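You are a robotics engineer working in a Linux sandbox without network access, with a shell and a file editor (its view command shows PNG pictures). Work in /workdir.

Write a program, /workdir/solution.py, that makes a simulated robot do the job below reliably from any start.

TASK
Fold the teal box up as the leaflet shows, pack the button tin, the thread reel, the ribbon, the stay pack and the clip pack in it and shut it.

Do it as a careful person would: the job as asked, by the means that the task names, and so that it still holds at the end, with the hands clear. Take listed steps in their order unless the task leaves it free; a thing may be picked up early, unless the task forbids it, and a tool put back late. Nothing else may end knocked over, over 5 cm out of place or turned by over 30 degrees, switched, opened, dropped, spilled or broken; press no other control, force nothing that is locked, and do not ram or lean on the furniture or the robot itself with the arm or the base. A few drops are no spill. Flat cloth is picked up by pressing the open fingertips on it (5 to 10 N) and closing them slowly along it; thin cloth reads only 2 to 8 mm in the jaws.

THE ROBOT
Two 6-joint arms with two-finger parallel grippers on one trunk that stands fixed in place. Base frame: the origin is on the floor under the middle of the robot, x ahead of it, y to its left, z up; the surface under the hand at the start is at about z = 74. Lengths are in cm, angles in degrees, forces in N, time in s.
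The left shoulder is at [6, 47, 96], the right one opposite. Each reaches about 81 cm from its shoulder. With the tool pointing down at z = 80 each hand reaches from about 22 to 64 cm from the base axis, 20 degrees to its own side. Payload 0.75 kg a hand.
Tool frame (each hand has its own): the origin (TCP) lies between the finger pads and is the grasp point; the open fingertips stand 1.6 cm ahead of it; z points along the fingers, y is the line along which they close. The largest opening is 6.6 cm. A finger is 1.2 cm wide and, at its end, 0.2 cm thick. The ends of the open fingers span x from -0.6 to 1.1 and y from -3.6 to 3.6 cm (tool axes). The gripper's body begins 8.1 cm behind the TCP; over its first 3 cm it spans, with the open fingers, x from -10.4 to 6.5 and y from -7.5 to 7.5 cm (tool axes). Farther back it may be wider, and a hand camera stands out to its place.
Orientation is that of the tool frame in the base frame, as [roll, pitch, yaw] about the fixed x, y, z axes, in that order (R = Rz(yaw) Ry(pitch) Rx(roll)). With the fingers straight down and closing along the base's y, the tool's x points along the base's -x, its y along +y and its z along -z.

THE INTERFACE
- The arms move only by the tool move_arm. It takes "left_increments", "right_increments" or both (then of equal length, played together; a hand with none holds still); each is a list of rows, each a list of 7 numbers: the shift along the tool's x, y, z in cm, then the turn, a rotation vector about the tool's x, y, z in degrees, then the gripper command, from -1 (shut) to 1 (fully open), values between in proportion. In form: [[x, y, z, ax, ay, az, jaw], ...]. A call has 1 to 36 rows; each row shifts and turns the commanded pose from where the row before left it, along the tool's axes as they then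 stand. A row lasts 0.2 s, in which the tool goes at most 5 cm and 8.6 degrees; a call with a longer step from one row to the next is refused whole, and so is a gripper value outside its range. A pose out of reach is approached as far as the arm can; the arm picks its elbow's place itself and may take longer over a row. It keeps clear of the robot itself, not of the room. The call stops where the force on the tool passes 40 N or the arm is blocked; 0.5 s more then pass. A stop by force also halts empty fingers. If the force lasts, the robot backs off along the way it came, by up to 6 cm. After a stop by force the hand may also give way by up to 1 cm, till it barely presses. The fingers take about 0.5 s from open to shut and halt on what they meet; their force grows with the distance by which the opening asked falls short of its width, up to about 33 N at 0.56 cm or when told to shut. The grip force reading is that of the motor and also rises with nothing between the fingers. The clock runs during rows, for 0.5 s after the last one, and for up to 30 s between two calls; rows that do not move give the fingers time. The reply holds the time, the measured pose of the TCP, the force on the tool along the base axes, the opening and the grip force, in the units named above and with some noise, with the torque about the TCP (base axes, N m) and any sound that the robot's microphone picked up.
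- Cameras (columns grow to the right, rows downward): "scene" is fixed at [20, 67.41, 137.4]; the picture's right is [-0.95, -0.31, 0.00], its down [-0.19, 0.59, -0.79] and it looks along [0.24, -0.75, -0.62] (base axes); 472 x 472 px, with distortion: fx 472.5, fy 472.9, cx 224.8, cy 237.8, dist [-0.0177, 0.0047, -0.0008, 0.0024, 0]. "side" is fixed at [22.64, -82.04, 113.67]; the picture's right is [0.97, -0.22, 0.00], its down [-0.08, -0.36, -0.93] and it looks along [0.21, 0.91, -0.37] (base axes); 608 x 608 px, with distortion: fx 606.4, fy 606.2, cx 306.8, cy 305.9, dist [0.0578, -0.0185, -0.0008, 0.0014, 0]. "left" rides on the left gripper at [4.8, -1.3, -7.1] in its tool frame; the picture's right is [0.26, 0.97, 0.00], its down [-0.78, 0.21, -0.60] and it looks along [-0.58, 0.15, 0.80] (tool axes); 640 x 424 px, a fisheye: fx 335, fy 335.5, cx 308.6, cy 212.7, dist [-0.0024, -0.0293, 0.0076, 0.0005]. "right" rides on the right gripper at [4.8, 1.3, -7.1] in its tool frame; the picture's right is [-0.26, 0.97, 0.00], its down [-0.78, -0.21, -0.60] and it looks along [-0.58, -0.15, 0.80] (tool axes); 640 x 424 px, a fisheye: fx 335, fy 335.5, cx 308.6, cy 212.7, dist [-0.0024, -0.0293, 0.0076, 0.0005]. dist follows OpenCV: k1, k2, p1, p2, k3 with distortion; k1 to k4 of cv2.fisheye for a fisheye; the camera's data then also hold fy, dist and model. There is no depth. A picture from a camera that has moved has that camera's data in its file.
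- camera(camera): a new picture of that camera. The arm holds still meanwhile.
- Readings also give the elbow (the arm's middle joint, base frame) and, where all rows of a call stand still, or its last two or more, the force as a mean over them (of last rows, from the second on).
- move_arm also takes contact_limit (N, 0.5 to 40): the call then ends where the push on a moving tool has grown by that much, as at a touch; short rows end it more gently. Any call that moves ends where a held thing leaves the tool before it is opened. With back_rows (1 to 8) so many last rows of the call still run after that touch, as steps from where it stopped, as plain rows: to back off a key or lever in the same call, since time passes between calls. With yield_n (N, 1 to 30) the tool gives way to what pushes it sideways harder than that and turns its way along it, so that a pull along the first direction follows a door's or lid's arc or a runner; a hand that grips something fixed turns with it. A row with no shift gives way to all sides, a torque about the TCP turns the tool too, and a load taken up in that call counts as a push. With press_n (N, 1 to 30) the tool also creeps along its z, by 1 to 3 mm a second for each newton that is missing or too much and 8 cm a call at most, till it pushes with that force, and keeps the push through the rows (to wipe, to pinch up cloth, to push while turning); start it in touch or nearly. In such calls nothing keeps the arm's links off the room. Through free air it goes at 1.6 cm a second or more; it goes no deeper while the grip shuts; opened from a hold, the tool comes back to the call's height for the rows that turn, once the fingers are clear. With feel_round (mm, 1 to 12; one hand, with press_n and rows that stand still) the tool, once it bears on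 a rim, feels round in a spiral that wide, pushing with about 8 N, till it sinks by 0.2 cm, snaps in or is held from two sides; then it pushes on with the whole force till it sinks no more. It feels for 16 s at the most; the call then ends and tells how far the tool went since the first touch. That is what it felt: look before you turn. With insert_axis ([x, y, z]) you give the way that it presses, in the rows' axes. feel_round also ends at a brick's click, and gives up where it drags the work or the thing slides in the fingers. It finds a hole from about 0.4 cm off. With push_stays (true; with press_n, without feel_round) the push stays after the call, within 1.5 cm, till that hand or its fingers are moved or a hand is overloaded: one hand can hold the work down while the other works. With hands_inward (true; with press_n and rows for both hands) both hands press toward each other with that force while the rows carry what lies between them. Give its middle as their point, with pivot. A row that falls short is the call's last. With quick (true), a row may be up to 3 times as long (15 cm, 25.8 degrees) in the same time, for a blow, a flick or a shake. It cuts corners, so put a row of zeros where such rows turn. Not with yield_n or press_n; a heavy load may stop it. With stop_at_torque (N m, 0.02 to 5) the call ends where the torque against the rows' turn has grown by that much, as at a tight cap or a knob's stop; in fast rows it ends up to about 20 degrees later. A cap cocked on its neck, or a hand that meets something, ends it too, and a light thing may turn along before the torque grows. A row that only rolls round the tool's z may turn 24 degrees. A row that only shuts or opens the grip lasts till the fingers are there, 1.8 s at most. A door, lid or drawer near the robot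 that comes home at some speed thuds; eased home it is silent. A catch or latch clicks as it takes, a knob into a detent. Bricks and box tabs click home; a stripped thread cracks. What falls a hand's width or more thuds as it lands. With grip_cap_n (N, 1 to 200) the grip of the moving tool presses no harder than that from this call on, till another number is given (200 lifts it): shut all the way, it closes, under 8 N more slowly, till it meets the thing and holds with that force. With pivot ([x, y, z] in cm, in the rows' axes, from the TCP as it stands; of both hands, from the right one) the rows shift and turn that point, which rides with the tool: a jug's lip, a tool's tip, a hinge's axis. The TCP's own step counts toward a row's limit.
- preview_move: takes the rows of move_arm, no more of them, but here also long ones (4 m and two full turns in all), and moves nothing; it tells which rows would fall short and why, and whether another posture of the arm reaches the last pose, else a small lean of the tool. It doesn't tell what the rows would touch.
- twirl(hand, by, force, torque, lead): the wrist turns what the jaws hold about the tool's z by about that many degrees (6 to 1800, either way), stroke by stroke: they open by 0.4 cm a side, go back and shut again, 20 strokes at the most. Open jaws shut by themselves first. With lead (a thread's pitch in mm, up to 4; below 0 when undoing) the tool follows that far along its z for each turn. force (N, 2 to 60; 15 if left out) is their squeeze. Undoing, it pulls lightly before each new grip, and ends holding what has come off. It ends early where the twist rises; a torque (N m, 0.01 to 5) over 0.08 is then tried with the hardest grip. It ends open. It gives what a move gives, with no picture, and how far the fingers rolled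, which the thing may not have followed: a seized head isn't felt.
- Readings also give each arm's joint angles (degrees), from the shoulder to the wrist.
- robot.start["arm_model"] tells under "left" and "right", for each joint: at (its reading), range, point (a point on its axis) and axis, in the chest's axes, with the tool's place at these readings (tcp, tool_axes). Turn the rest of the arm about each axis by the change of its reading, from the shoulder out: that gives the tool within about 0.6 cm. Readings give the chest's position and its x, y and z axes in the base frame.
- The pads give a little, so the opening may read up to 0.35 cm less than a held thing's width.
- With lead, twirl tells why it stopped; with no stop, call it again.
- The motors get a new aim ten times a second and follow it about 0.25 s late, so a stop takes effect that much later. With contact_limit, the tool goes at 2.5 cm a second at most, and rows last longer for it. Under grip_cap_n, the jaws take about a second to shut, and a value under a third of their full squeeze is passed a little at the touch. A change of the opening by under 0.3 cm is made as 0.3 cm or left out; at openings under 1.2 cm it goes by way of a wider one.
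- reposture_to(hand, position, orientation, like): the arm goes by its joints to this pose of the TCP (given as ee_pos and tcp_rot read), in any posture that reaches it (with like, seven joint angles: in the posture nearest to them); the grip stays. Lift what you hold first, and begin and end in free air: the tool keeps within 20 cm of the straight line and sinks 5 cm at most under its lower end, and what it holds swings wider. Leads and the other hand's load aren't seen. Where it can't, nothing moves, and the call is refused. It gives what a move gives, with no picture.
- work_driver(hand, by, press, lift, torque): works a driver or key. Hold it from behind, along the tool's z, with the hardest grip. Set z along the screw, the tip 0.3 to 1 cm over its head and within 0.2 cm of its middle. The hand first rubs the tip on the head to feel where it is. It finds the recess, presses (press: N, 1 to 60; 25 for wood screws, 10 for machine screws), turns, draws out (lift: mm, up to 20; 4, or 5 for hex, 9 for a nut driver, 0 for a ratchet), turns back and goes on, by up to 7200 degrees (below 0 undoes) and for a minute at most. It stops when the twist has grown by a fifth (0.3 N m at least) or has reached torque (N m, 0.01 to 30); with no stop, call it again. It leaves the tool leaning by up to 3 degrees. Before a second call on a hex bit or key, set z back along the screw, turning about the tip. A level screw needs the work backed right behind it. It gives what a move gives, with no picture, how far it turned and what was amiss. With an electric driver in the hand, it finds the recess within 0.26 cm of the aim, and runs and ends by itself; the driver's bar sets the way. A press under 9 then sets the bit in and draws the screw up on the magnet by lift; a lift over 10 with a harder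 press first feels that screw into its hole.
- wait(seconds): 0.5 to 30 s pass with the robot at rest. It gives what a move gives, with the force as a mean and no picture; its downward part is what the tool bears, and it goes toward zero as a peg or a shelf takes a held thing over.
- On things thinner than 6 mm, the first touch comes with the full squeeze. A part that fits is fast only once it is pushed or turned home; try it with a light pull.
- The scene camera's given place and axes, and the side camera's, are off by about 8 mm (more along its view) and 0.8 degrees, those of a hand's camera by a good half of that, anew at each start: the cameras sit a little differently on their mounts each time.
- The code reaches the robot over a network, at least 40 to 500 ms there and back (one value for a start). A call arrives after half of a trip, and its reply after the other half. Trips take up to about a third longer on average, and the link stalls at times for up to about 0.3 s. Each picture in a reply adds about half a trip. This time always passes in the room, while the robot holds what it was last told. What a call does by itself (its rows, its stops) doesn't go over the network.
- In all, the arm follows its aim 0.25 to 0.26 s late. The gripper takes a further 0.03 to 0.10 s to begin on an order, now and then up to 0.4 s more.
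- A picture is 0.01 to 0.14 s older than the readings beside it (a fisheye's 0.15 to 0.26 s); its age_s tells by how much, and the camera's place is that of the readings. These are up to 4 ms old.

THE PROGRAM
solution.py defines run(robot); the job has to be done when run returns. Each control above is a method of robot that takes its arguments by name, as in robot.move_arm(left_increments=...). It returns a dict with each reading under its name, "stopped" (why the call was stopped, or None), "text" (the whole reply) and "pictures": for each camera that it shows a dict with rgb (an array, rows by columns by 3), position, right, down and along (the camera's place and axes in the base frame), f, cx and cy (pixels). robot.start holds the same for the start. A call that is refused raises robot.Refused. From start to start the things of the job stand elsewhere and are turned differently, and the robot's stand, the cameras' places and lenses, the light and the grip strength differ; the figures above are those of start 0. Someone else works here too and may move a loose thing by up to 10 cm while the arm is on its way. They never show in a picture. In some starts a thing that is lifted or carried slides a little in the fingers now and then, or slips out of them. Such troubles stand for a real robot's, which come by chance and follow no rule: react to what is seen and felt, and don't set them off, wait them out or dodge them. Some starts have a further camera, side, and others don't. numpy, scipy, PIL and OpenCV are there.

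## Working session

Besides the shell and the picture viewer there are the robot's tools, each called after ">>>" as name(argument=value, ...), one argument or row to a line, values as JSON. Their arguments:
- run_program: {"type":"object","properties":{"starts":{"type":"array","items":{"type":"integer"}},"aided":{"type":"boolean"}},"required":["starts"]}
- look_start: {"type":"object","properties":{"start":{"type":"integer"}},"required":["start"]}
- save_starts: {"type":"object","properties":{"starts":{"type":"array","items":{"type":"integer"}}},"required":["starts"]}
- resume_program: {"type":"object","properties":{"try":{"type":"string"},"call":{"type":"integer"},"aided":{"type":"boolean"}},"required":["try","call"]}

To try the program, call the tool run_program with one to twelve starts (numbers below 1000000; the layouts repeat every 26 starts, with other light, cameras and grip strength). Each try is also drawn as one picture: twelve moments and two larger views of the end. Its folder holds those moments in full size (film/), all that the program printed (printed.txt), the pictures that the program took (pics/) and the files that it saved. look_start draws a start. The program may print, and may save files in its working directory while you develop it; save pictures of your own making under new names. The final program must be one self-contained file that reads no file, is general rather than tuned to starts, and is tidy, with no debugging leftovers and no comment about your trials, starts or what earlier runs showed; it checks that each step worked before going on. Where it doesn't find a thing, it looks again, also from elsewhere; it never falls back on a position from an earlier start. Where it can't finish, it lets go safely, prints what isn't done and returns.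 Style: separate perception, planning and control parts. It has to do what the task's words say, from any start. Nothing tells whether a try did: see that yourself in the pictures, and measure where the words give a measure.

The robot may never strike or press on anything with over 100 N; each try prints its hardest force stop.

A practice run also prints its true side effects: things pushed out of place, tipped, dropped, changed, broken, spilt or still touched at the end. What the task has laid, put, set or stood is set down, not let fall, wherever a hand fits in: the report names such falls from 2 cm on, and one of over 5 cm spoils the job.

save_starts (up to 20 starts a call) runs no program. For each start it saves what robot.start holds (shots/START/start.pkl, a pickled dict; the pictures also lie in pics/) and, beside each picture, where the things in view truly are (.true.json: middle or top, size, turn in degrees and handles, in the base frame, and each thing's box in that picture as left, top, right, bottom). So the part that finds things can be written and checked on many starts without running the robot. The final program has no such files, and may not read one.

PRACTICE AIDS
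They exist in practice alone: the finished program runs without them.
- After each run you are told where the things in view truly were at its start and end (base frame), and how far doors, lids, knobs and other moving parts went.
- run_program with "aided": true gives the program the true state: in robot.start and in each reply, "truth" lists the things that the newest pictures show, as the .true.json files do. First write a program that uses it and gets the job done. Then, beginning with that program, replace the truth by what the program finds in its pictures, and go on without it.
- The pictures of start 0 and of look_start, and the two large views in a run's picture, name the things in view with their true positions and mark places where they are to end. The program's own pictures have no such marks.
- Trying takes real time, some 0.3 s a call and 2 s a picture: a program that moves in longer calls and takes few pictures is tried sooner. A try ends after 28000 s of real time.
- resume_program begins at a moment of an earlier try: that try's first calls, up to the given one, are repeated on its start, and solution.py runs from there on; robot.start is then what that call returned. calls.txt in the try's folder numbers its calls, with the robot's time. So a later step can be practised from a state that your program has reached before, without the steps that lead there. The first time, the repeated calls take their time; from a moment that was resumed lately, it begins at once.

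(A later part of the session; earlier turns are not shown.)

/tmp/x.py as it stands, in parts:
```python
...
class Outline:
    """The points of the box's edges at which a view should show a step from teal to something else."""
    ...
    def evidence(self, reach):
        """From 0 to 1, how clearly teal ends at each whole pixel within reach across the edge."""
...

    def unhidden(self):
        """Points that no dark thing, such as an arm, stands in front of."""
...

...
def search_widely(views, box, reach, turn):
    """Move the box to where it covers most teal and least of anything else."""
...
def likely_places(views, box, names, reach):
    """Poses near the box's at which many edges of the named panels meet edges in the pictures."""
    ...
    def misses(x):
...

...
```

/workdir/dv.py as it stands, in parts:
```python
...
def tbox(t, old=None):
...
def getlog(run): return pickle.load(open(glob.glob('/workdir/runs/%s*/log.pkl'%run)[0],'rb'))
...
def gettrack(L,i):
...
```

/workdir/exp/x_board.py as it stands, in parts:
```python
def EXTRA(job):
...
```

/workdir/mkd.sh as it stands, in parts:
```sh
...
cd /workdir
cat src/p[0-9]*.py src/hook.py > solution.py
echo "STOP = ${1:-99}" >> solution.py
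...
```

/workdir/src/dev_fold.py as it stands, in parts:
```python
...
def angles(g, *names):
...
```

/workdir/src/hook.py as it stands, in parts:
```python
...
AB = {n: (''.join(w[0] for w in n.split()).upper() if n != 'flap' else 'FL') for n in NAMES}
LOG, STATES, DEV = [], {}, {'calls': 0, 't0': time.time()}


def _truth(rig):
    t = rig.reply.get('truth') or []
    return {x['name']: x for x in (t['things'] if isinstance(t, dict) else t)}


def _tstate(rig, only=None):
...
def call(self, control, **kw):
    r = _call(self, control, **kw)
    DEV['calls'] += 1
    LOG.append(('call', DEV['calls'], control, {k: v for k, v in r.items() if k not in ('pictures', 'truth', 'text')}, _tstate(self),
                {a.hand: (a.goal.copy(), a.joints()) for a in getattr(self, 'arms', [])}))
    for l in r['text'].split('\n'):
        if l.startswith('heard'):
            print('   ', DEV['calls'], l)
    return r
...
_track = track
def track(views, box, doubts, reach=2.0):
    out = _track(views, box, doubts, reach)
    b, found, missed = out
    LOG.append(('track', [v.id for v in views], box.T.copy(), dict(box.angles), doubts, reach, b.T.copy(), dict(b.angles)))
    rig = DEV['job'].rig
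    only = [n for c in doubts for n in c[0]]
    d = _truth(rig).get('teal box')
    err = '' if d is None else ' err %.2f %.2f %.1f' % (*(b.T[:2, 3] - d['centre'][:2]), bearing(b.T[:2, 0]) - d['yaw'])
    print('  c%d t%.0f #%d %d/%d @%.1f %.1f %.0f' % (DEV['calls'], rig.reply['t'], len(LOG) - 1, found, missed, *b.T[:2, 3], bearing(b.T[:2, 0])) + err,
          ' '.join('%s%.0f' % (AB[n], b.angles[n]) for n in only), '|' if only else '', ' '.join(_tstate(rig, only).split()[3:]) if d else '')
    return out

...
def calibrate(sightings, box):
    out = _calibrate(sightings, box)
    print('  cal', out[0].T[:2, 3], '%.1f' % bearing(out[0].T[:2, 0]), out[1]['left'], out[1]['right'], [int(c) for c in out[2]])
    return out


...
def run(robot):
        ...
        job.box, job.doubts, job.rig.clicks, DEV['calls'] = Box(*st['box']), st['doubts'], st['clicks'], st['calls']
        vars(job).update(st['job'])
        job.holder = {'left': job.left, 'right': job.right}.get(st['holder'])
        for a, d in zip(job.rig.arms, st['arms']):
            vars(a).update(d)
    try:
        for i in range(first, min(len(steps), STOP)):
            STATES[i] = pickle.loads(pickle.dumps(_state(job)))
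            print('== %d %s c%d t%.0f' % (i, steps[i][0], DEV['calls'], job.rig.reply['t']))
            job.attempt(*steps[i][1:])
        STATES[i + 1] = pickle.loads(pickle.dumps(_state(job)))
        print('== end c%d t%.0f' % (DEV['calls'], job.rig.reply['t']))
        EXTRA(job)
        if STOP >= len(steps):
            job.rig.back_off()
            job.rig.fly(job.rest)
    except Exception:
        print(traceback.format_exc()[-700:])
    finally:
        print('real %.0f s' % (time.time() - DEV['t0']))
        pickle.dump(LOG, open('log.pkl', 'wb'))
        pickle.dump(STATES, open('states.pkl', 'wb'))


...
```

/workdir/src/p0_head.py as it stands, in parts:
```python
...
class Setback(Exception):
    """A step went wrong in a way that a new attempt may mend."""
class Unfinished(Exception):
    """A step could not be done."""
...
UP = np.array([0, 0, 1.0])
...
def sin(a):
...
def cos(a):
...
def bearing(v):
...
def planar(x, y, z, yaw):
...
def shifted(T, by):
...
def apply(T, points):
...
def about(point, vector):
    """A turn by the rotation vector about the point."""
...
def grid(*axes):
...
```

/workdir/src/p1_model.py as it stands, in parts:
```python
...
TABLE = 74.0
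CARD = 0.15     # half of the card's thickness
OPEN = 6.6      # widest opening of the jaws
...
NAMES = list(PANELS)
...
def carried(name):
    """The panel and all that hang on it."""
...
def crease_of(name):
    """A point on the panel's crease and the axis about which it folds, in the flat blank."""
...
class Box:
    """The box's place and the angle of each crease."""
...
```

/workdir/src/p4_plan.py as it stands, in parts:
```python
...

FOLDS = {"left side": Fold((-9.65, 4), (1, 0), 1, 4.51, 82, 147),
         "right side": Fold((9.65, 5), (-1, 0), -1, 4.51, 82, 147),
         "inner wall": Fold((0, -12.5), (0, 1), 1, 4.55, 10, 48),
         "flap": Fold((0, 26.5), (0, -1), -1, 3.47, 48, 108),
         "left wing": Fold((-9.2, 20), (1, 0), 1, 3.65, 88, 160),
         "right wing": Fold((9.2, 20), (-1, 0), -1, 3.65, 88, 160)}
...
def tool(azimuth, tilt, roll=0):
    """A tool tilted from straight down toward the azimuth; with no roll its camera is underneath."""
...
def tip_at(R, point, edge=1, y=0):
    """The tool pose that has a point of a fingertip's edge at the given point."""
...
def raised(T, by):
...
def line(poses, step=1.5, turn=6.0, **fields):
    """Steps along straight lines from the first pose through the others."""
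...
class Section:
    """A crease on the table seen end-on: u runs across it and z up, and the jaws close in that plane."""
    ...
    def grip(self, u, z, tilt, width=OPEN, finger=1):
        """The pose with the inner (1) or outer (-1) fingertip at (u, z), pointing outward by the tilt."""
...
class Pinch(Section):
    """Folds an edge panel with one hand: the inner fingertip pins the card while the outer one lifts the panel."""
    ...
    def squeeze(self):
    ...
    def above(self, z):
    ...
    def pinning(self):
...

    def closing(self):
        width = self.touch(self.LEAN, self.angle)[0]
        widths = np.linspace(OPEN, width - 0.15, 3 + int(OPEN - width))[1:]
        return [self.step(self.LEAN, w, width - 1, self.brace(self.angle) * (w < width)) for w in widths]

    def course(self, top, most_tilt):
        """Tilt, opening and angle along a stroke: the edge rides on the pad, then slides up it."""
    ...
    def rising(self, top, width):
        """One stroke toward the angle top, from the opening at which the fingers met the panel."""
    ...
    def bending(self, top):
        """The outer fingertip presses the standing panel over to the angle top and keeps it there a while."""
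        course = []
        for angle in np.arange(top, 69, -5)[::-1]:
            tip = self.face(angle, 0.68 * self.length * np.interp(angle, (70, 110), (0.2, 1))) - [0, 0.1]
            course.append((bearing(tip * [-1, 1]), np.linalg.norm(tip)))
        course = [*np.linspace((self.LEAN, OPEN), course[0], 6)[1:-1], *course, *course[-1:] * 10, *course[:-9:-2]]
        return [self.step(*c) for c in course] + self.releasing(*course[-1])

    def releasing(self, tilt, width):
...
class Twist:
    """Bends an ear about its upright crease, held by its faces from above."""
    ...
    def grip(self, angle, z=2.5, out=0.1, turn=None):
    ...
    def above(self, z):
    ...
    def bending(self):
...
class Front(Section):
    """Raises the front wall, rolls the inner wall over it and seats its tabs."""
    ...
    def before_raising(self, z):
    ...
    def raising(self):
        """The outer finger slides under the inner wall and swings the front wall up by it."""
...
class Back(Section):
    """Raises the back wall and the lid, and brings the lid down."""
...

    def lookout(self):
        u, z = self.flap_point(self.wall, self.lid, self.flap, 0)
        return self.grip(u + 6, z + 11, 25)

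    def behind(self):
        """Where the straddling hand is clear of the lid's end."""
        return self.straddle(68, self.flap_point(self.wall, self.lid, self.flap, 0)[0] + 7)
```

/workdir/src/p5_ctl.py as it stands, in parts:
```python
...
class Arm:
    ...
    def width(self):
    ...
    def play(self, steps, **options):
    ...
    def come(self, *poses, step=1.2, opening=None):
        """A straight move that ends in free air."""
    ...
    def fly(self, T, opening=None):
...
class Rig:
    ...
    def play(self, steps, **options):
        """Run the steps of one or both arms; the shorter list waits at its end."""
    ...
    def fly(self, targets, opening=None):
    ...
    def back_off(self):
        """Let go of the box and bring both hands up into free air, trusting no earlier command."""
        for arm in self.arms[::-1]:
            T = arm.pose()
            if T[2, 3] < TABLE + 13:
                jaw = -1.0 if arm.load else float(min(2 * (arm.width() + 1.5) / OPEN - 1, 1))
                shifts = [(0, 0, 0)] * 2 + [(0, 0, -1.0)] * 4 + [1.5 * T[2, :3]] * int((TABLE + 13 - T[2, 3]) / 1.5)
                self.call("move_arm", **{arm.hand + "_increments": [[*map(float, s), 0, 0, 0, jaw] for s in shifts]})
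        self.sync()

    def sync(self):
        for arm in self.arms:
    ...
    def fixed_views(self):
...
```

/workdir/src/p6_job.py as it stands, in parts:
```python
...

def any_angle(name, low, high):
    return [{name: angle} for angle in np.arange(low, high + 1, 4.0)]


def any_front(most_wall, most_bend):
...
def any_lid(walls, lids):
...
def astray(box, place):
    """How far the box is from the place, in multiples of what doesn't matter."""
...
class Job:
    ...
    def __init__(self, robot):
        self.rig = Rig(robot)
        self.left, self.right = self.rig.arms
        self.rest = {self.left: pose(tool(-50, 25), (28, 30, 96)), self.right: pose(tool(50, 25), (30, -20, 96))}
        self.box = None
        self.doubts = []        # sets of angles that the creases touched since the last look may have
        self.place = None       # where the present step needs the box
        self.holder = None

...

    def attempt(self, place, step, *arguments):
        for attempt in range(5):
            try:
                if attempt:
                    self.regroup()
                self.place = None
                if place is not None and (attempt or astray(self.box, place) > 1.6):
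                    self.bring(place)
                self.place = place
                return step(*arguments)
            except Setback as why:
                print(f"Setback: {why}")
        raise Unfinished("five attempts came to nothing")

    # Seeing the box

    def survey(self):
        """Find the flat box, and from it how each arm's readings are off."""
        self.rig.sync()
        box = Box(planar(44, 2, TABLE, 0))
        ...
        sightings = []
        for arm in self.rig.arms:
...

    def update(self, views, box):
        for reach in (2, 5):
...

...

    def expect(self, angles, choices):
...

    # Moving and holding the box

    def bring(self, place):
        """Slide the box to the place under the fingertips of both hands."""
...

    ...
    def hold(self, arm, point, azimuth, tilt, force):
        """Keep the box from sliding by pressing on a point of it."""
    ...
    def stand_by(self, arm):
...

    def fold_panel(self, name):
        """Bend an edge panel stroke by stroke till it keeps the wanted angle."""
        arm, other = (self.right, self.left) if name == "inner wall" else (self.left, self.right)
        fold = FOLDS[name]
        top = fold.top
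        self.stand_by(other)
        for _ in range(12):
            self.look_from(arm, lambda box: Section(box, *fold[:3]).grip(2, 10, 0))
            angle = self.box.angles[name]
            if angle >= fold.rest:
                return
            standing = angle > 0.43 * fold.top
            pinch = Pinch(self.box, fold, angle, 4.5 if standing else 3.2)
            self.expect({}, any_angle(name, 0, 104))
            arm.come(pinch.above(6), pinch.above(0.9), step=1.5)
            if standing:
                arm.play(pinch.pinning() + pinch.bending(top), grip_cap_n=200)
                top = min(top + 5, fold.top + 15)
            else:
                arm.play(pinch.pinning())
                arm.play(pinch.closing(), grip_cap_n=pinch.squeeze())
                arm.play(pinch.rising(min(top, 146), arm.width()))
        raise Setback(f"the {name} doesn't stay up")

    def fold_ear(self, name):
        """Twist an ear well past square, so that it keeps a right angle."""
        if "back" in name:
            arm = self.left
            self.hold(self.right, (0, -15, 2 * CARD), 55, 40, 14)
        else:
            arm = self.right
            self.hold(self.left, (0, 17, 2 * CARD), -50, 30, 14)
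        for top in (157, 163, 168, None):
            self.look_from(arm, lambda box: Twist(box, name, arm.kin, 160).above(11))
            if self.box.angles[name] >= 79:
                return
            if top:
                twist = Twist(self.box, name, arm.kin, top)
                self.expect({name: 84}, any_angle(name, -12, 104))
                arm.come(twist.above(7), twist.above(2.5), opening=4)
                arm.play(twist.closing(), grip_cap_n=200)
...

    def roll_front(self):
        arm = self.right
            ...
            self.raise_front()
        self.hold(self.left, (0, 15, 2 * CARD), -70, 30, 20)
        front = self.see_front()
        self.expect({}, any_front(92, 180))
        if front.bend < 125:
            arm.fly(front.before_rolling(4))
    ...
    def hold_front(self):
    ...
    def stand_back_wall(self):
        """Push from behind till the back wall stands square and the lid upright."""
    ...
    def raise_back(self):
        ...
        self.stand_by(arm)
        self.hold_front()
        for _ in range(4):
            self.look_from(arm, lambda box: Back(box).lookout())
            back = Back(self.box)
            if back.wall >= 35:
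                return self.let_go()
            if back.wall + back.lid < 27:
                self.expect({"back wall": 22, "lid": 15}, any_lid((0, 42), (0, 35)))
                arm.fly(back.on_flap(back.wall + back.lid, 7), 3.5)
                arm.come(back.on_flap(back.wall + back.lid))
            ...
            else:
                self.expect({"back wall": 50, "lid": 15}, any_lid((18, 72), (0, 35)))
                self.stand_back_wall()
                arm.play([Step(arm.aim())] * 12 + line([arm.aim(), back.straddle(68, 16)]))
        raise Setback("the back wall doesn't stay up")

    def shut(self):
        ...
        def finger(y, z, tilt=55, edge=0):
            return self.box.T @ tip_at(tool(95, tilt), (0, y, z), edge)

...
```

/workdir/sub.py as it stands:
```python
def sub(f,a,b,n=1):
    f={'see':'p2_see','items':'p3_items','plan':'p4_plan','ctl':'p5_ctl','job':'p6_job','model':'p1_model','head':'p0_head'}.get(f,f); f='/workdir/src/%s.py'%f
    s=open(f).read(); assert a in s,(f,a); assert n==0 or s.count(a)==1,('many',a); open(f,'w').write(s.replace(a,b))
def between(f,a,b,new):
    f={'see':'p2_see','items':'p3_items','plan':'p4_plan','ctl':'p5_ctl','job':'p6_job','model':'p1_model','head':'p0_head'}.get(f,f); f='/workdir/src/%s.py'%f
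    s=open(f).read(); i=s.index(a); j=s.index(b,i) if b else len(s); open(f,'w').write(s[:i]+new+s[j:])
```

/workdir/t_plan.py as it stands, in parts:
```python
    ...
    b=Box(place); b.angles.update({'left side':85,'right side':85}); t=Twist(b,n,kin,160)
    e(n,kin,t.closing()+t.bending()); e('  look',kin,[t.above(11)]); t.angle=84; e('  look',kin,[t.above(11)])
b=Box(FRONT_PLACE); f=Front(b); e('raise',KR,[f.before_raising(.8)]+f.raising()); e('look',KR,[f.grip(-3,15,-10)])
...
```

```bash
cd /workdir && python3 - <<'E'
from sub import sub, between
between('see','def likely_places','def calibrate','''def likely_places(view, box, names, reach):
    """Poses near the box's at which many edges of the named panels meet edges in the picture."""
    outline = Outline(view, box, names)
    if len(outline.points) < 10:
        return [box.T]
    middle = outline.points.mean(0)
    span = np.linspace(-reach, reach, 21)
    moves = grid(span, span, 2.5 * span)
    gains = np.c_[outline.pull[:, :2], np.radians(np.cross(outline.points - middle, outline.pull)[:, 2])]
    votes = maximum_filter1d(outline.evidence(80), 7, axis=1)
    cells = np.clip(moves @ gains.T + 80.5, 0, 160).astype(int)
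    scores = votes[np.arange(len(votes)), cells].sum(1) - 1.5 * np.linalg.norm(moves / [1, 1, 2.5], axis=1)
    places, best = [], scores.max()
    while len(places) < 5 and scores.max() >= 0.7 * best - 3:
        x, y, yaw = move = moves[scores.argmax()]
        places.append(shifted(about(middle, [0, 0, yaw]), (x, y, 0)) @ box.T)
        scores[np.linalg.norm((moves - move) / [1, 1, 2.5], axis=1) < 0.7] = -np.inf
    return places


def likeliest_fold(view, box, choices):
    """Of several sets of angles, the one at which the edges that they move fit the picture best."""
    names = {n for name in choices[0] for n in carried(name)}
    closeness = 1 - 0.06 * np.abs(np.arange(-5, 6))

    def score(choice):
        outline = Outline(view, Box(box.T, {**box.angles, **choice}), names)
        return (((outline.evidence(5) * closeness).max(1) - 0.35 * outline.unhidden()).sum()
                - 0.02 * sum(abs(angle - box.angles[name]) for name, angle in choice.items()))

    return max(choices, key=score)


def refine(view, box, place_doubt, angle_doubt, reaches=(10, 7, 5, 3, 3)):
    """Fit the box's pose and the doubted angles to the edges; gives the outline and its offsets."""
    names = list(angle_doubt)
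    doubt = np.r_[place_doubt, list(angle_doubt.values())] + 1e-6
    total = np.zeros(len(doubt))
    for reach in reaches:
        outline = Outline(view, box)
        offsets = outline.offsets(reach)
        offsets, points, pull, owner = (a[np.isfinite(offsets)]
                                        for a in (offsets, outline.points, outline.pull, outline.owner))
        columns, frames = [pull, np.radians(np.cross(points - box.T[:3, 3], pull))], box.frames()
        for name in names:
            T, (point, axis) = frames[NAMES.index(name)], crease_of(name)
            moved = np.isin(owner, [NAMES.index(n) for n in carried(name)])
            columns.append(np.radians(np.cross(points - apply(T, point), pull) @ (T[:3, :3] @ axis)) * moved)
        J, step = np.column_stack(columns), np.zeros(len(doubt))
        for _ in range(6):
            weighted = J.T / (1 + ((offsets - J @ step) / (0.3 * reach)) ** 2) / 6
            step = np.linalg.solve(weighted @ J + np.diag(doubt ** -2), weighted @ offsets - total / doubt ** 2)
        total += step
        box.T = shifted(about(box.T[:3, 3], step[3:6]), step[:3]) @ box.T
        for name, change in zip(names, step[6:]):
            box.angles[name] += change
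    outline = Outline(view, box)
    return outline, outline.offsets(3)


def track(view, box, doubts, reach):
    """A new estimate of the box, with the edge points found and missed; each doubt lists sets of angles."""
    unsure = {name for choices in doubts for name in choices[0]}
    moving = {n for name in unsure for n in carried(name)}
    start, estimates = Box(raised(box.T, TABLE - box.T[2, 3]), box.angles), []
    for T in likely_places(view, start, [n for n in NAMES if n not in moving], reach):
        seen = Box(T, box.angles)
        if doubts:
            seen.T = T if len(moving) > 6 else seen.T
        for choices in doubts:
            seen.angles.update(likeliest_fold(view, seen, choices))
        slack = {name: 5.0 if name in unsure else 1.5 * (abs(angle) > 1) for name, angle in seen.angles.items()}
        outline, offsets = refine(view, seen, (0.6, 0.6, 0.2, 0.35, 0.35, 1.5), slack)
        found = np.abs(offsets) < 2
        middle = outline.points[found].mean(0) if found.any() else T[:3, 3]
        level = planar(0, 0, 0, bearing(seen.T[:2, 0]))
        seen.T = shifted(level, middle - apply(level @ inv(seen.T), middle))
        estimates.append((seen, found.sum(), np.sum(outline.unhidden() & ~found)))
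    return max(estimates, key=lambda e: e[1] - 0.5 * e[2] - 3 * np.linalg.norm(e[0].T - box.T))


''')
sub('see','''        if doubts:
            seen.T = T if len(moving) > 6 else seen.T
''','')
sub('see','(outline,), (offset,) = refine([view], seen,','outline, offset = refine(view, seen,')
sub('see','[0.7, 0.7, 0.7, 2, 1.5, 3] * 2]','[0.9, 0.5, 0.5, 2.5, 0.6, 1.8] * 2]')
sub('see','np.concatenate(misses(x)) / 3,','np.concatenate(misses(x)) / 8,')
sub('plan','''def raised(T, by):
    return shifted(T, by * UP)


def drawn_back(T, by):
    return shifted(T, -by * T[:3, 2])


''','')
sub('head','''def inv(T):''','''def raised(T, by):
    return shifted(T, by * UP)


def inv(T):''')
E
cat > t_track3.py <<'E'
exec(open('/workdir/dv.py').read())
AB = {n: (''.join(w[0] for w in n.split()).upper() if n != 'flap' else 'FL') for n in NAMES}
for run in sys.argv[1:]:
    L=getlog(run); old=None; done=set()
    for i,e in enumerate(L):
        if e[0]=='view': old=tbox(e[6],old); tr=globals().setdefault('TR',{}); tr[i]=old
        if e[0]!='track' or tuple(e[1]) in done: continue
        done.add(tuple(e[1]))
        vs,b0,d,r,b=gettrack(L,i)
        for v,j in zip(vs,e[1]):
            t0=time.time(); b,f,m=track(v,b0,d,2); t=TR[j]
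            bad=' '.join('%s%.0f/%.0f'%(AB[n],b.angles[n],t.angles[n]) for n in NAMES[1:] if abs(b.angles[n]-t.angles[n])>2.5)
            print('%d%s %d/%d e%.1f,%.1f,%.2f %s'%(j,v.e[1][0],f,m,*(b.T-t.T)[:3,3],bad),end=' | ')
    print('\n')
E
python3 t_track3.py 058_start0 058_start22 058_start7
```

```text
30l 238/62 e0.5,0.3,0.18  | 32r 242/23 e0.5,-0.5,0.01  | 39l 314/48 e0.5,0.3,0.40  | 41r 361/30 e0.3,-0.3,0.08  | 45l 238/61 e0.5,0.3,0.20  | 47r 242/22 e0.4,-0.5,0.08  | 54l 316/45 e0.5,0.3,0.42  | 56r 361/29 e0.3,-0.3,0.08  | 67l 314/46 e0.4,0.3,0.38  | 69r 359/29 e0.2,-0.3,0.02  | 80l 318/43 e0.4,0.3,0.40  | 82r 363/28 e0.3,-0.3,0.11  | 86l 239/60 e0.5,0.3,0.19  | 88r 241/27 e0.5,-0.5,0.07  | 

30l 262/26 e0.1,-0.3,0.08  | 32r 287/19 e-0.0,-0.4,0.10  | 39l 274/23 e0.1,-0.2,0.13  | 41r 282/18 e0.1,-0.3,0.08  | 46l 183/30 e0.1,-0.3,0.13  | 54l 183/28 e0.1,-0.3,0.10  | 62l 183/28 e0.0,-0.3,0.09  | 70l 173/30 e0.1,-0.3,0.10  | 78l 171/23 e0.2,-0.4,0.08  | 87l 129/26 e0.2,-0.4,0.07 LS73/75 | 96l 433/42 e-0.0,-0.1,0.18 LFE-0/-6 LBE0/-6 | 98r 191/35 e-0.2,-0.4,-0.01 LS72/81 LFE-0/-6 LBE0/-6 | 102l 206/34 e0.1,-0.2,0.25 LFE-0/-6 LBE0/-6 | 104r 245/20 e0.1,-0.3,0.12 LFE-0/-6 LBE0/-6 | 111l 206/34 e0.0,-0.2,0.17 LFE-0/-6 LBE0/-6 | 113r 248/16 e0.1,-0.4,0.05 LFE-0/-6 LBE0/-6 | 118l 117/24 e0.3,-0.5,-0.03 LFE-0/-6 LBE0/-6 | 127l 374/65 e0.1,-0.2,0.18 LFE-0/-12 LBE0/-12 | 129r 173/40 e-0.2,-0.5,0.02 LS76/83 LFE-0/-12 LBE0/-12 | 133l 203/38 e0.1,-0.3,0.21 LFE-0/-12 LBE0/-12 | 135r 241/27 e0.2,-0.3,0.14 LFE-0/-12 LBE0/-12 | 142l 204/36 e0.1,-0.2,0.17 LFE-0/-12 LBE0/-12 | 144r 239/23 e0.2,-0.4,0.06 LFE-0/-12 LBE0/-12 | 149l 149/46 e0.5,-0.4,-0.02 LFE-0/-12 LBE0/-12 | 158l 368/66 e0.1,-0.2,0.16 LFE-0/-13 LBE0/-13 | 160r 173/42 e-0.2,-0.6,-0.01 LS67/85 LFE-0/-13 LBE0/-13 | 164l 197/40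 e0.1,-0.3,0.19 LFE-0/-13 LBE0/-13 | 166r 244/24 e0.2,-0.4,0.10 LFE-0/-13 LBE0/-13 | 173l 206/35 e0.0,-0.2,0.11 LFE-0/-13 LBE0/-13 | 175r 241/25 e0.1,-0.4,0.09 LFE-0/-13 LBE0/-13 | 180l 150/54 e0.1,-0.3,0.10 LFE-0/-13 LBE0/-13 | 184l 135/7 e0.1,-0.6,0.14 LFE-0/-13 LBE0/-13 | 192l 123/5 e0.2,-0.6,0.14 LFE-0/-13 LBE0/-13 | 200l 116/6 e0.2,-0.5,0.08 LFE-0/-13 LBE0/-13 RS35/32 | 209l 112/2 e0.2,-0.6,0.06 LFE-0/-13 LBE0/-13 | 216l 73/6 e0.0,-0.6,0.01 LFE-0/-13 LBE0/-13 RFE0/-6 RBE0/-6 | 223l 59/0 e0.2,-0.5,0.04 LFE-0/-13 LBE0/-13 RFE0/-11 RBE0/-11 | 

30l 256/26 e0.1,0.3,-0.09  | 32r 266/32 e0.1,-0.1,-0.02  | 39l 276/32 e0.0,0.4,-0.15  | 41r 271/29 e0.1,-0.0,-0.01  | 46l 188/37 e0.1,0.0,0.01  | 54l 187/34 e0.1,0.1,0.02  | 62l 175/37 e0.0,0.0,0.01 LS37/34 | 71l 102/31 e0.0,0.1,0.04  | 79l 402/42 e0.0,0.2,0.09  | 81r 199/52 e-0.1,0.0,-0.06  | 85l 224/23 e-0.1,0.5,-0.08  | 87r 238/22 e-0.0,-0.1,0.02  | 94l 227/25 e-0.1,0.4,-0.06  | 96r 241/21 e-0.0,-0.1,0.02  | 101l 109/29 e-0.0,0.0,0.03  | 110l 404/38 e0.1,0.2,0.08  | 112r 185/41 e-0.2,-0.1,0.04 LS72/79 | 116l 216/28 e-0.1,0.5,-0.03  | 118r 251/16 e0.1,-0.1,0.01  | 125l 223/25 e-0.1,0.4,-0.03  | 127r 246/22 e0.0,-0.1,-0.01  | 132l 162/40 e0.3,-0.1,-0.09  | 141l 395/40 e0.0,0.2,0.07 LFE0/-3 LBE-0/-3 | 143r 191/37 e-0.2,-0.1,-0.06 LS68/81 LFE0/-3 LBE-0/-3 | 147l 213/31 e-0.1,0.4,-0.06 LFE0/-3 LBE-0/-3 | 149r 252/17 e0.0,-0.1,0.02 LFE0/-3 LBE-0/-3 | 156l 223/24 e-0.2,0.4,-0.02 LFE0/-3 LBE-0/-3 | 158r 247/20 e-0.0,-0.2,-0.17 LFE0/-3 LBE-0/-3 | 163l 147/55 e0.0,-0.0,-0.02 LFE0/-3 LBE-0/-3 | 167l 130/3 e0.1,0.1,0.04 LFE0/-3 LBE-0/-3 | 175l 123/4 e0.2,0.1,0.00 LFE0/-3 LBE-0/-3 | 183l 127/4 e0.1,0.1,0.02 LFE0/-3 LBE-0/-3 | 191l 109/5 e0.2,0.0,0.02 LS83/80 LFE0/-3 LBE-0/-3 | 199l 111/6 e0.2,0.1,0.04 LS83/80 LFE0/-3 LBE-0/-3 | 208l 104/2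 e0.2,0.1,0.02 LS83/80 LFE0/-3 LBE-0/-3 | 217l 28/256 e5.1,0.1,0.07 LS83/80 LFE0/-3 LBE-0/-3 RS84/77 | 219r 58/71 e2.9,-0.1,-0.09 LS83/80 LFE0/-3 LBE-0/-3 RS110/77 | 224l 195/34 e-0.1,0.4,-0.02 LFE0/-3 LBE-0/-3 | 226r 203/8 e0.0,-0.2,0.03 LFE0/-3 LBE-0/-3 | 233l 197/25 e-0.1,0.4,-0.05 LFE0/-3 LBE-0/-3 | 235r 190/13 e0.0,-0.2,0.04 LFE0/-3 LBE-0/-3 | 240l 113/4 e0.2,0.0,-0.04 LFE0/-3 LBE-0/-3 | 249l 29/241 e4.8,0.3,0.10 LFE0/-3 LBE-0/-3 RS84/80 | 251r 71/69 e2.8,-0.0,-0.12 LFE0/-3 LBE-0/-3 RS112/80 | 256l 203/27 e-0.1,0.4,-0.04 LFE0/-3 LBE-0/-3 | 258r 203/10 e0.0,-0.2,-0.01 LFE0/-3 LBE-0/-3 | 265l 196/30 e-0.0,0.5,-0.06 LFE0/-3 LBE-0/-3 | 267r 199/8 e0.1,-0.1,0.01 LFE0/-3 LBE-0/-3 | 272l 97/0 e0.2,0.1,-0.07 LFE0/-3 LBE-0/-3 | 279l 64/38 e0.9,0.2,0.00 LFE0/-3 LBE-0/-3 RS94/83 RFE-0/-3 RBE-0/-3 | 288l 36/281 e4.9,0.2,0.12 LFE0/-3 LBE-0/-3 RS80/83 RFE-0/-3 RBE-0/-4 | 290r 76/69 e2.0,0.0,-0.16 LFE0/-3 LBE-0/-3 RS107/83 RFE-0/-3 RBE-0/-4 | 295l 178/42 e-0.0,0.4,-0.04 LFE0/-3 LBE-0/-3 RFE-0/-3 RBE-0/-4 | 297r 197/15 e0.1,-0.2,0.01 LFE0/-3 LBE-0/-3 RFE-0/-3 RBE-0/-4 | 304l 178/46 e0.0,0.3,-0.04 LFE0/-3 LBE-0/-3 RFE-0/-3 RBE-0/-4 | 306r 186/15 e0.1,-0.1,0.01 LFE0/-3 LBE-0/-3 RFE-0/-3 RBE-0/-4 | 311l 42/0 e0.1,0.0,-0.01 LFE0/-3 LBE-0/-3 RFE-0/-3 RBE-0/-4 | 319l 309/9 e0.0,0.1,0.02 LFE0/-3 LBE-0/-3 RFE-0/-3 RBE-0/-4 | 321r 149/28 e-0.1,-0.2,-0.03 LFE-0/-3 LBE-0/-3 RFE-0/-3 RBE-0/-4 | 325l 179/47 e-0.0,0.4,-0.04 LFE-0/-3 LBE-0/-3 RFE-0/-3 RBE-0/-4 | 327r 198/15 e0.1,-0.2,0.04 LFE-0/-3 LBE-0/-3 RFE-0/-3 RBE-0/-4 | 332l 43/0 e0.1,0.0,-0.01 LFE-0/-3 LBE-0/-3 RFE-0/-3 RBE-0/-4 | 
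```

```bash
cd /workdir && python3 - <<'E'
from sub import sub, between
between('job','    def attempt(self','    # Seeing the box','''    def attempt(self, place, step, *arguments):
        self.doubts = []
        for attempt in range(5):
            try:
                if attempt:
                    self.regroup()
                self.place = None
                if place is not None and astray(self.box, place) > 1.6:
                    self.bring(place)
                self.place = place
                return step(*arguments)
            except Setback as why:
                print(f"Setback: {why}")
        raise Unfinished("five attempts came to nothing")

''')
between('job','    def update(self','    # Moving and holding','''    def recognise(self, views, box):
        """Take over the first estimate of the box that fits one of the views well."""
        for reach in (2, 5):
            for view in views:
                seen, found, missed = track(view, box, self.doubts, reach)
                if found > max(35, 2.3 * missed):
                    self.box = seen
                    return True
        return False

    def look(self, *arms):
        if not any(self.recognise([arm.view()], self.box) for arm in arms):
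            raise Setback("the box doesn't look as expected")
        if self.place is not None and astray(self.box, self.place) > 3:
            raise Setback("the box has left its place")

    def look_from(self, arm, lookout):
        """Look from the pose that the lookout gives for the box, and again if the box was elsewhere."""
        for _ in range(3):
            T = lookout(self.box)
            arm.fly(T, OPEN)
            self.look(arm)
            if np.linalg.norm(lookout(self.box)[:3, 3] - T[:3, 3]) < 3:
                return
        raise Setback("the box keeps moving")

    def regroup(self):
        """Let go, stand back and search the table for the box."""
        self.holder = None
        self.rig.back_off()
        self.rig.fly(self.rest, OPEN)
        if self.box:
            views, box = [arm.view() for arm in self.rig.arms], Box(self.box.T, self.box.angles)
            if not self.recognise(views, box):
                search_widely(views + self.rig.fixed_views(), box, 13.5, 38.4)
                if not self.recognise(views, box):
                    raise Setback("the box isn't to be seen")

''')
sub('job','''        self.doubts = []        # sets of angles that the creases touched since the last look may have''','''        self.doubts = []        # sets of angles that the creases of the present step may have''')
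between('job','    def fold_panel','    def roll_front','''    def fold_panel(self, name):
        """Bend an edge panel stroke by stroke till it keeps the wanted angle."""
        arm, other = (self.right, self.left) if name == "inner wall" else (self.left, self.right)
        fold, ears = FOLDS[name], carried(name)[1:]
        top = fold.top
        self.doubts = [any_angle([name], 0, 104)] + [any_angle(ears, -32, 0)] * bool(ears)
        self.stand_by(other)
        for _ in range(12):
            self.look_from(arm, lambda box: Section(box, *fold[:3]).grip(6, 11, 0))
            angle = self.box.angles[name]
            if angle >= fold.rest:
                return
            standing = angle > 0.43 * fold.top
            pinch = Pinch(self.box, fold, angle, 4.5 if standing else 3.2)
            arm.come(pinch.above(7), pinch.above(0.9), step=1.5)
            if standing:
                over, back = pinch.bending(top)
                arm.play(pinch.pinning() + over, grip_cap_n=200)
                self.rig.call("wait", seconds=2.5)
                arm.play(back)
                top = min(top + 5, fold.top + 15)
            else:
                arm.play(pinch.pinning())
                arm.play(pinch.closing(), grip_cap_n=pinch.squeeze())
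                arm.play(pinch.rising(min(top, 146), arm.width()))
        raise Setback(f"the {name} doesn't stay up")

    def fold_ear(self, name):
        """Twist an ear well past square, so that it keeps a right angle."""
        self.doubts = [any_angle([name], -32, 104)]
        if "back" in name:
            arm = self.left
            self.hold(self.right, (0, -15, 2 * CARD), 55, 40, 14)
        else:
            arm = self.right
            self.hold(self.left, (0, 17, 2 * CARD), -50, 30, 14)
        for top in (157, 163, 168, None):
            self.look_from(arm, lambda box: Twist(box, name, arm.kin, 160).lookout())
            if self.box.angles[name] >= 79:
                return
            if top:
                twist = Twist(self.box, name, arm.kin, top)
                arm.come(twist.above(7), twist.above(2.5), opening=4)
                arm.play(twist.closing(), grip_cap_n=200)
                arm.play(twist.bending())
                self.box.angles[name] = 84
        raise Setback(f"the {name} doesn't stay in")

    def see_front(self):
        self.look_from(self.right, lambda box: Front(box).grip(-3, 15, -10))
        return Front(self.box)

    def raise_front(self):
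        for _ in range(4):
            if self.box.angles["front wall"] < 10 and Front(self.box).bend < 9:
                self.fold_panel("inner wall")
            self.doubts = [any_front(72, 72)]
            self.stand_by(self.left)
            front = self.see_front()
            if front.wall >= 25:
                return
            self.right.fly(front.before_raising(6))
            self.hold(self.left, (0, 0.5, 2 * CARD), -90, 42, 20)
            self.right.come(front.before_raising(0.8))
            self.right.play(front.raising())
            self.box.angles["front wall"], self.place = 45, None
        raise Setback("the front wall doesn't stay up")

''')
sub('job','''def any_angle(name, low, high):
    return [{name: angle} for angle in np.arange(low, high + 1, 4.0)]''','''def any_angle(names, low, high):
    return [dict.fromkeys(names, angle) for angle in np.arange(low, high + 1, 4.0)]''')
sub('job','''        self.hold(self.left, (0, 15, 2 * CARD), -70, 30, 20)
        front = self.see_front()
        self.expect({}, any_front(92, 180))
''','''        self.hold(self.left, (0, 15, 2 * CARD), -70, 30, 20)
        front = self.see_front()
        self.doubts = [any_front(92, 180)]
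''')
sub('job','''        self.hold_front()
        for _ in range(4):
            self.look_from(arm, lambda box: Back(box).lookout())''','''        self.hold_front()
        self.doubts = [any_lid((0, 72), (0, 35))]
        for _ in range(4):
            self.look_from(arm, lambda box: Back(box).lookout())''')
sub('job','''                self.expect({"back wall": 22, "lid": 15}, any_lid((0, 42), (0, 35)))
''','''                self.box.angles.update({"back wall": 22, "lid": 15})
''')
sub('job','''                self.expect({"back wall": 50, "lid": 15}, any_lid((18, 72), (0, 35)))
                self.stand_back_wall()
''','''                self.stand_back_wall()
                self.box.angles.update({"back wall": 50, "lid": 15})
''')
sub('job','''        self.hold_front()
        self.look_from(left, lambda box: Back(box).lookout())
        self.expect({"back wall": 50, "lid": 39}, any_lid((30, 90), (10, 95)))
        back = self.stand_back_wall()
''','''        self.doubts = [any_lid((30, 90), (0, 95))]
        self.hold_front()
        frame = self.box.T      # as the right arm sees it
        self.look_from(left, lambda box: Back(box).lookout())
        back = self.stand_back_wall()
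        self.box.angles.update({"back wall": 50, "lid": 39})
''')
sub('job','''            return self.box.T @ tip_at(tool(95, tilt), (0, y, z), edge)''','''            return frame @ tip_at(tool(95, tilt), (0, y, z), edge)''')
sub('plan','''        """The outer fingertip presses the standing panel over to the angle top and keeps it there a while."""''','''        """The outer fingertip presses the standing panel over to the angle top; gives the ways there and back."""''')
sub('plan','''        course = [*np.linspace((self.LEAN, OPEN), course[0], 6)[1:-1], *course, *course[-1:] * 10, *course[:-9:-2]]
        return [self.step(*c) for c in course] + self.releasing(*course[-1])
''','''        over, back = [*np.linspace((self.LEAN, OPEN), course[0], 6)[1:-1], *course], course[-3:-10:-2]
        return [self.step(*c) for c in over], [self.step(*c) for c in back] + self.releasing(*back[-1])
''')
sub('plan','''    def closing(self):
        return line([self.above(2.5), self.grip(self.angle)]''','''    def lookout(self):
        inward = np.array([cos(self.angle), sin(self.angle), 0]) * [*-self.corner, 0]
        return shifted(self.above(12), self.box.T[:3, :3] @ inward * 3.5)

    def closing(self):
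        return line([self.above(2.5), self.grip(self.angle)]''')
sub('plan','1, 4.51, 82, 147)','1, 4.51, 82, 153)',0)
between('ctl','''            if T[2, 3] < TABLE + 13:''','''        self.sync()

    def sync''','''            if T[2, 3] < TABLE + 13:
                shifts = [(0, 0, -0.7)] * 4 + [1.5 * T[2, :3]] * int((TABLE + 13 - T[2, 3]) / 1.5)
                jaws = np.interp(range(len(shifts)), (-1, 3), (min(2 * arm.width() / OPEN - 1, 1), 1))
                rows = [[*map(float, s), 0, 0, 0, -1.0 if arm.load else float(jaw)] for s, jaw in zip(shifts, jaws)]
                self.call("move_arm", **{arm.hand + "_increments": rows})
''')
# hook
s=open('src/hook.py').read()
s=s.replace('''LOG, STATES, DEV = [], {}, {'calls': 0, 't0': time.time()}
''','''LOG, STATES, DEV = [], {}, {'calls': 0, 't0': time.time()}
_print, DEVF = print, open('dev.txt', 'w')
def dprint(*a):
    _print(*a, file=DEVF, flush=True)
def print(*a):
    dprint(*a); _print('c%d s%s' % (DEV['calls'], DEV.get('step')), *a)
''')
s=s.replace("print('   ', DEV['calls'], l)","dprint('   ', DEV['calls'], l)").replace("    print('  c%d t%.0f #","    dprint('  c%d t%.0f #").replace("    print('  cal'","    dprint('  cal'").replace("            print('== %d","            DEV['step'] = i\n            dprint('== %d")
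s=s.replace("def track(views, box, doubts, reach=2.0):\n    out = _track(views, box, doubts, reach)","def track(view, box, doubts, reach):\n    out = _track(view, box, doubts, reach)\n    views = [view]")
s=s.replace("' err %.2f %.2f %.1f' % (*(b.T[:2, 3] - d['centre'][:2]), bearing","' err %.2f %.2f %.2f %.1f' % (*(b.T[:2, 3] - d['centre'][:2]), b.T[2, 3] - 74, bearing")
s=s.replace("print('== end c%d t%.0f' % (DEV['calls'], job.rig.reply['t']))","print('== end t%.0f' % job.rig.reply['t'], _tstate(job.rig))")
s=s.replace("print(traceback.format_exc()[-700:])","dprint(traceback.format_exc()); print(traceback.format_exc()[-250:], _tstate(job.rig))")
open('src/hook.py','w').write(s)
E
./mkd.sh 9 && python3 t_plan.py | awk '{print}' | grep -v "^      " | cut -c1-110 | head -40
```

```text
c0 sNone left side 0            n33 ease 23 span 48.6 step 0.37 q4 33..93 q3 -3..22 q5 -66..-39
c0 sNone       [30.38  5.64 43.41] [42.91  5.32 59.19]
c0 sNone left side 38           n60 ease 25 span 48.0 step 0.28 q4 34..83 q3 -3..19 q5 -65..-40
c0 sNone       [ 33.     1.44 146.  ] [ 43.     1.33 146.  ]Traceback (most recent call last):
  File "/workdir/t_plan.py", line 17, in <module>
    p=Pinch(b,f,75 if f.top>140 else 48,4.5); e(name+' bend',kin,p.pinning()+p.bending(f.top))
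                                                                 ~~~~~~~~~~~^~~~~~~~~~~~~~~~~
TypeError: can only concatenate list (not "tuple") to list
```

```bash
cd /workdir && sed -i 's/p.pinning()+p.bending(f.top)/p.pinning()+sum(p.bending(f.top),[])/; s/^exec(open(.solution.py.).read())/import glob; exec("".join(open(f).read() for f in sorted(glob.glob("src\/p[0-9]*.py"))))/; s/t.above(11)/t.lookout()/g' t_plan.py && python3 t_plan.py | grep -v "^      " | cut -c1-110; cat exp/x_board.py; rm -f dev.txt; X=exp/x_board.py ./mkd.sh 9
```

```text
left side 0            n33 ease 23 span 48.6 step 0.37 q4 33..93 q3 -3..22 q5 -66..-39
left side 38           n60 ease 25 span 48.0 step 0.28 q4 34..83 q3 -3..19 q5 -65..-40
left side bend         n40 ease 19 span 50.9 step 0.55 q4 35..91 q3 -3..19 q5 -66..-43
right side 0           n33 ease 17 span 54.6 step 0.37 q4 23..66 q3 -90..1 q5 -63..31
right side 38          n60 ease 17 span 53.7 step 0.28 q4 22..65 q3 -63..1 q5 -62..5
right side bend        n40 ease 18 span 52.0 step 0.55 q4 23..61 q3 -88..1 q5 -61..32
inner wall 0           n31 ease 8 span 57.2 step 0.34 q4 43..107 q3 -7..1 q5 73..78
flap 0                 n39 ease 24 span 47.9 step 0.28 q4 36..87 q3 -30..4 q5 23..58
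flap 38                n39 ease 32 span 44.2 step 0.28 q4 37..69 q3 -21..4 q5 24..52
flap bend              n30 ease 28 span 46.3 step 1.00 q4 37..71 q3 -24..4 q5 25..56
left wing 0            n37 ease 26 span 46.6 step 0.30 q4 31..89 q3 -3..21 q5 -68..-39
left wing 38           n59 ease 28 span 45.9 step 0.28 q4 31..81 q3 -3..19 q5 -67..-40
left wing bend         n42 ease 30 span 45.5 step 0.75 q4 32..79 q3 -3..17 q5 -66..-42
right wing 0           n37 ease 17 span 51.0 step 0.30 q4 23..59 q3 -94..1 q5 -62..38
right wing 38          n59 ease 16 span 50.3 step 0.28 q4 22..58 q3 -71..1 q5 -61..16
right wing bend        n42 ease 16 span 49.2 step 0.75 q4 22..56 q3 -60..1 q5 -60..5
right back ear         n52 ease 25 span 51.7 step 0.88 q4 53..61 q3 -0..0 q5 -68..101
  look                 n1 ease 43 span 47.9 step 0.00 q4 66..66 q3 -0..-0 q5 -66..-66
  look                 n1 ease 38 span 50.4 step 0.00 q4 69..69 q3 0..0 q5 26..26
left back ear          n52 ease 41 span 39.3 step 0.88 q4 35..50 q3 -0..0 q5 -26..125
  look                 n1 ease 49 span 36.6 step 0.00 q4 55..55 q3 -0..-0 q5 122..122
  look                 n1 ease 53 span 41.9 step 0.00 q4 59..59 q3 -0..-0 q5 46..46
right front ear        n52 ease 13 span 57.1 step 0.88 q4 58..72 q3 -0..0 q5 -26..139
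  look                 n1 ease 37 span 50.7 step 0.00 q4 70..70 q3 0..0 q5 -22..-22
  look                 n1 ease 16 span 56.8 step 0.00 q4 81..81 q3 0..0 q5 65..65
left front ear         n52 ease 7 span 53.4 step 0.88 q4 51..64 q3 -0..0 q5 -164..-3
  look                 n1 ease 43 span 47.6 step 0.00 q4 65..65 q3 0..0 q5 -7..-7
  look                 n1 ease 28 span 54.3 step 0.00 q4 76..76 q3 0..0 q5 -91..-91
raise                  n42 ease -5 span 41.9 step 0.27 q4 12..19 q3 31..108 q5 -38..45
look                   n1 ease 53 span 43.4 step 0.00 q4 54..54 q3 4..4 q5 71..71
roll                   n59 ease 3 span 54.4 step 0.71 q4 16..73 q3 -2..36 q5 35..78
lift                   n38 ease 15 span 57.1 step 0.82 q4 38..109 q3 -19..58 q5 -40..50
look                   n1 ease 59 span 35.8 step 0.00 q4 52..52 q3 32..32 q5 -10..-10
lookR                  n1 ease 41 span 47.3 step 0.00 q4 47..47 q3 25..25 q5 28..28
look                   n1 ease 57 span 40.6 step 0.00 q4 67..67 q3 26..26 q5 6..6
behind                 n31 ease 28 span 44.2 step 0.64 q4 33..77 q3 43..105 q5 -68..6
look                   n1 ease 50 span 45.8 step 0.00 q4 74..74 q3 23..23 q5 20..20
behind                 n26 ease 28 span 44.2 step 0.64 q4 33..71 q3 43..105 q5 -68..6
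look                   n1 ease 49 span 48.9 step 0.00 q4 75..75 q3 22..22 q5 29..29
behind                 n22 ease 28 span 44.2 step 0.64 q4 33..65 q3 43..105 q5 -66..6
hold                   n1 ease 30 span 43.2 step 0.00 q4 45..45 q3 87..87 q5 -129..-129
def EXTRA(job):
    job.stand_by(job.left)
    for az, tilt, roll, p in ((20, 5, 0, (38, -32, 92)), (60, 20, 0, (42, -42, 88)), (0, 25, 0, (36, -28, 86))):
        job.right.fly(pose(tool(az, tilt, roll), p), OPEN)
        job.right.view()
```

```bash
cd /workdir && python3 - <<'E'
from sub import sub
sub('job','''                arm.come(twist.above(7), twist.above(2.5), opening=4)
''','''                arm.fly(twist.above(8), 4)
                arm.come(twist.above(2.5))
''')
s=open('src/hook.py').read()
s=s.replace("_tstate(job.rig))\n    finally:","_tstate(job.rig))\n        try:\n            job.rig.back_off(); EXTRA(job)\n        except Exception:\n            pass\n    finally:")
open('src/hook.py','w').write(s)
E
X=exp/x_board.py ./mkd.sh 9
```

```text
(no output)
```

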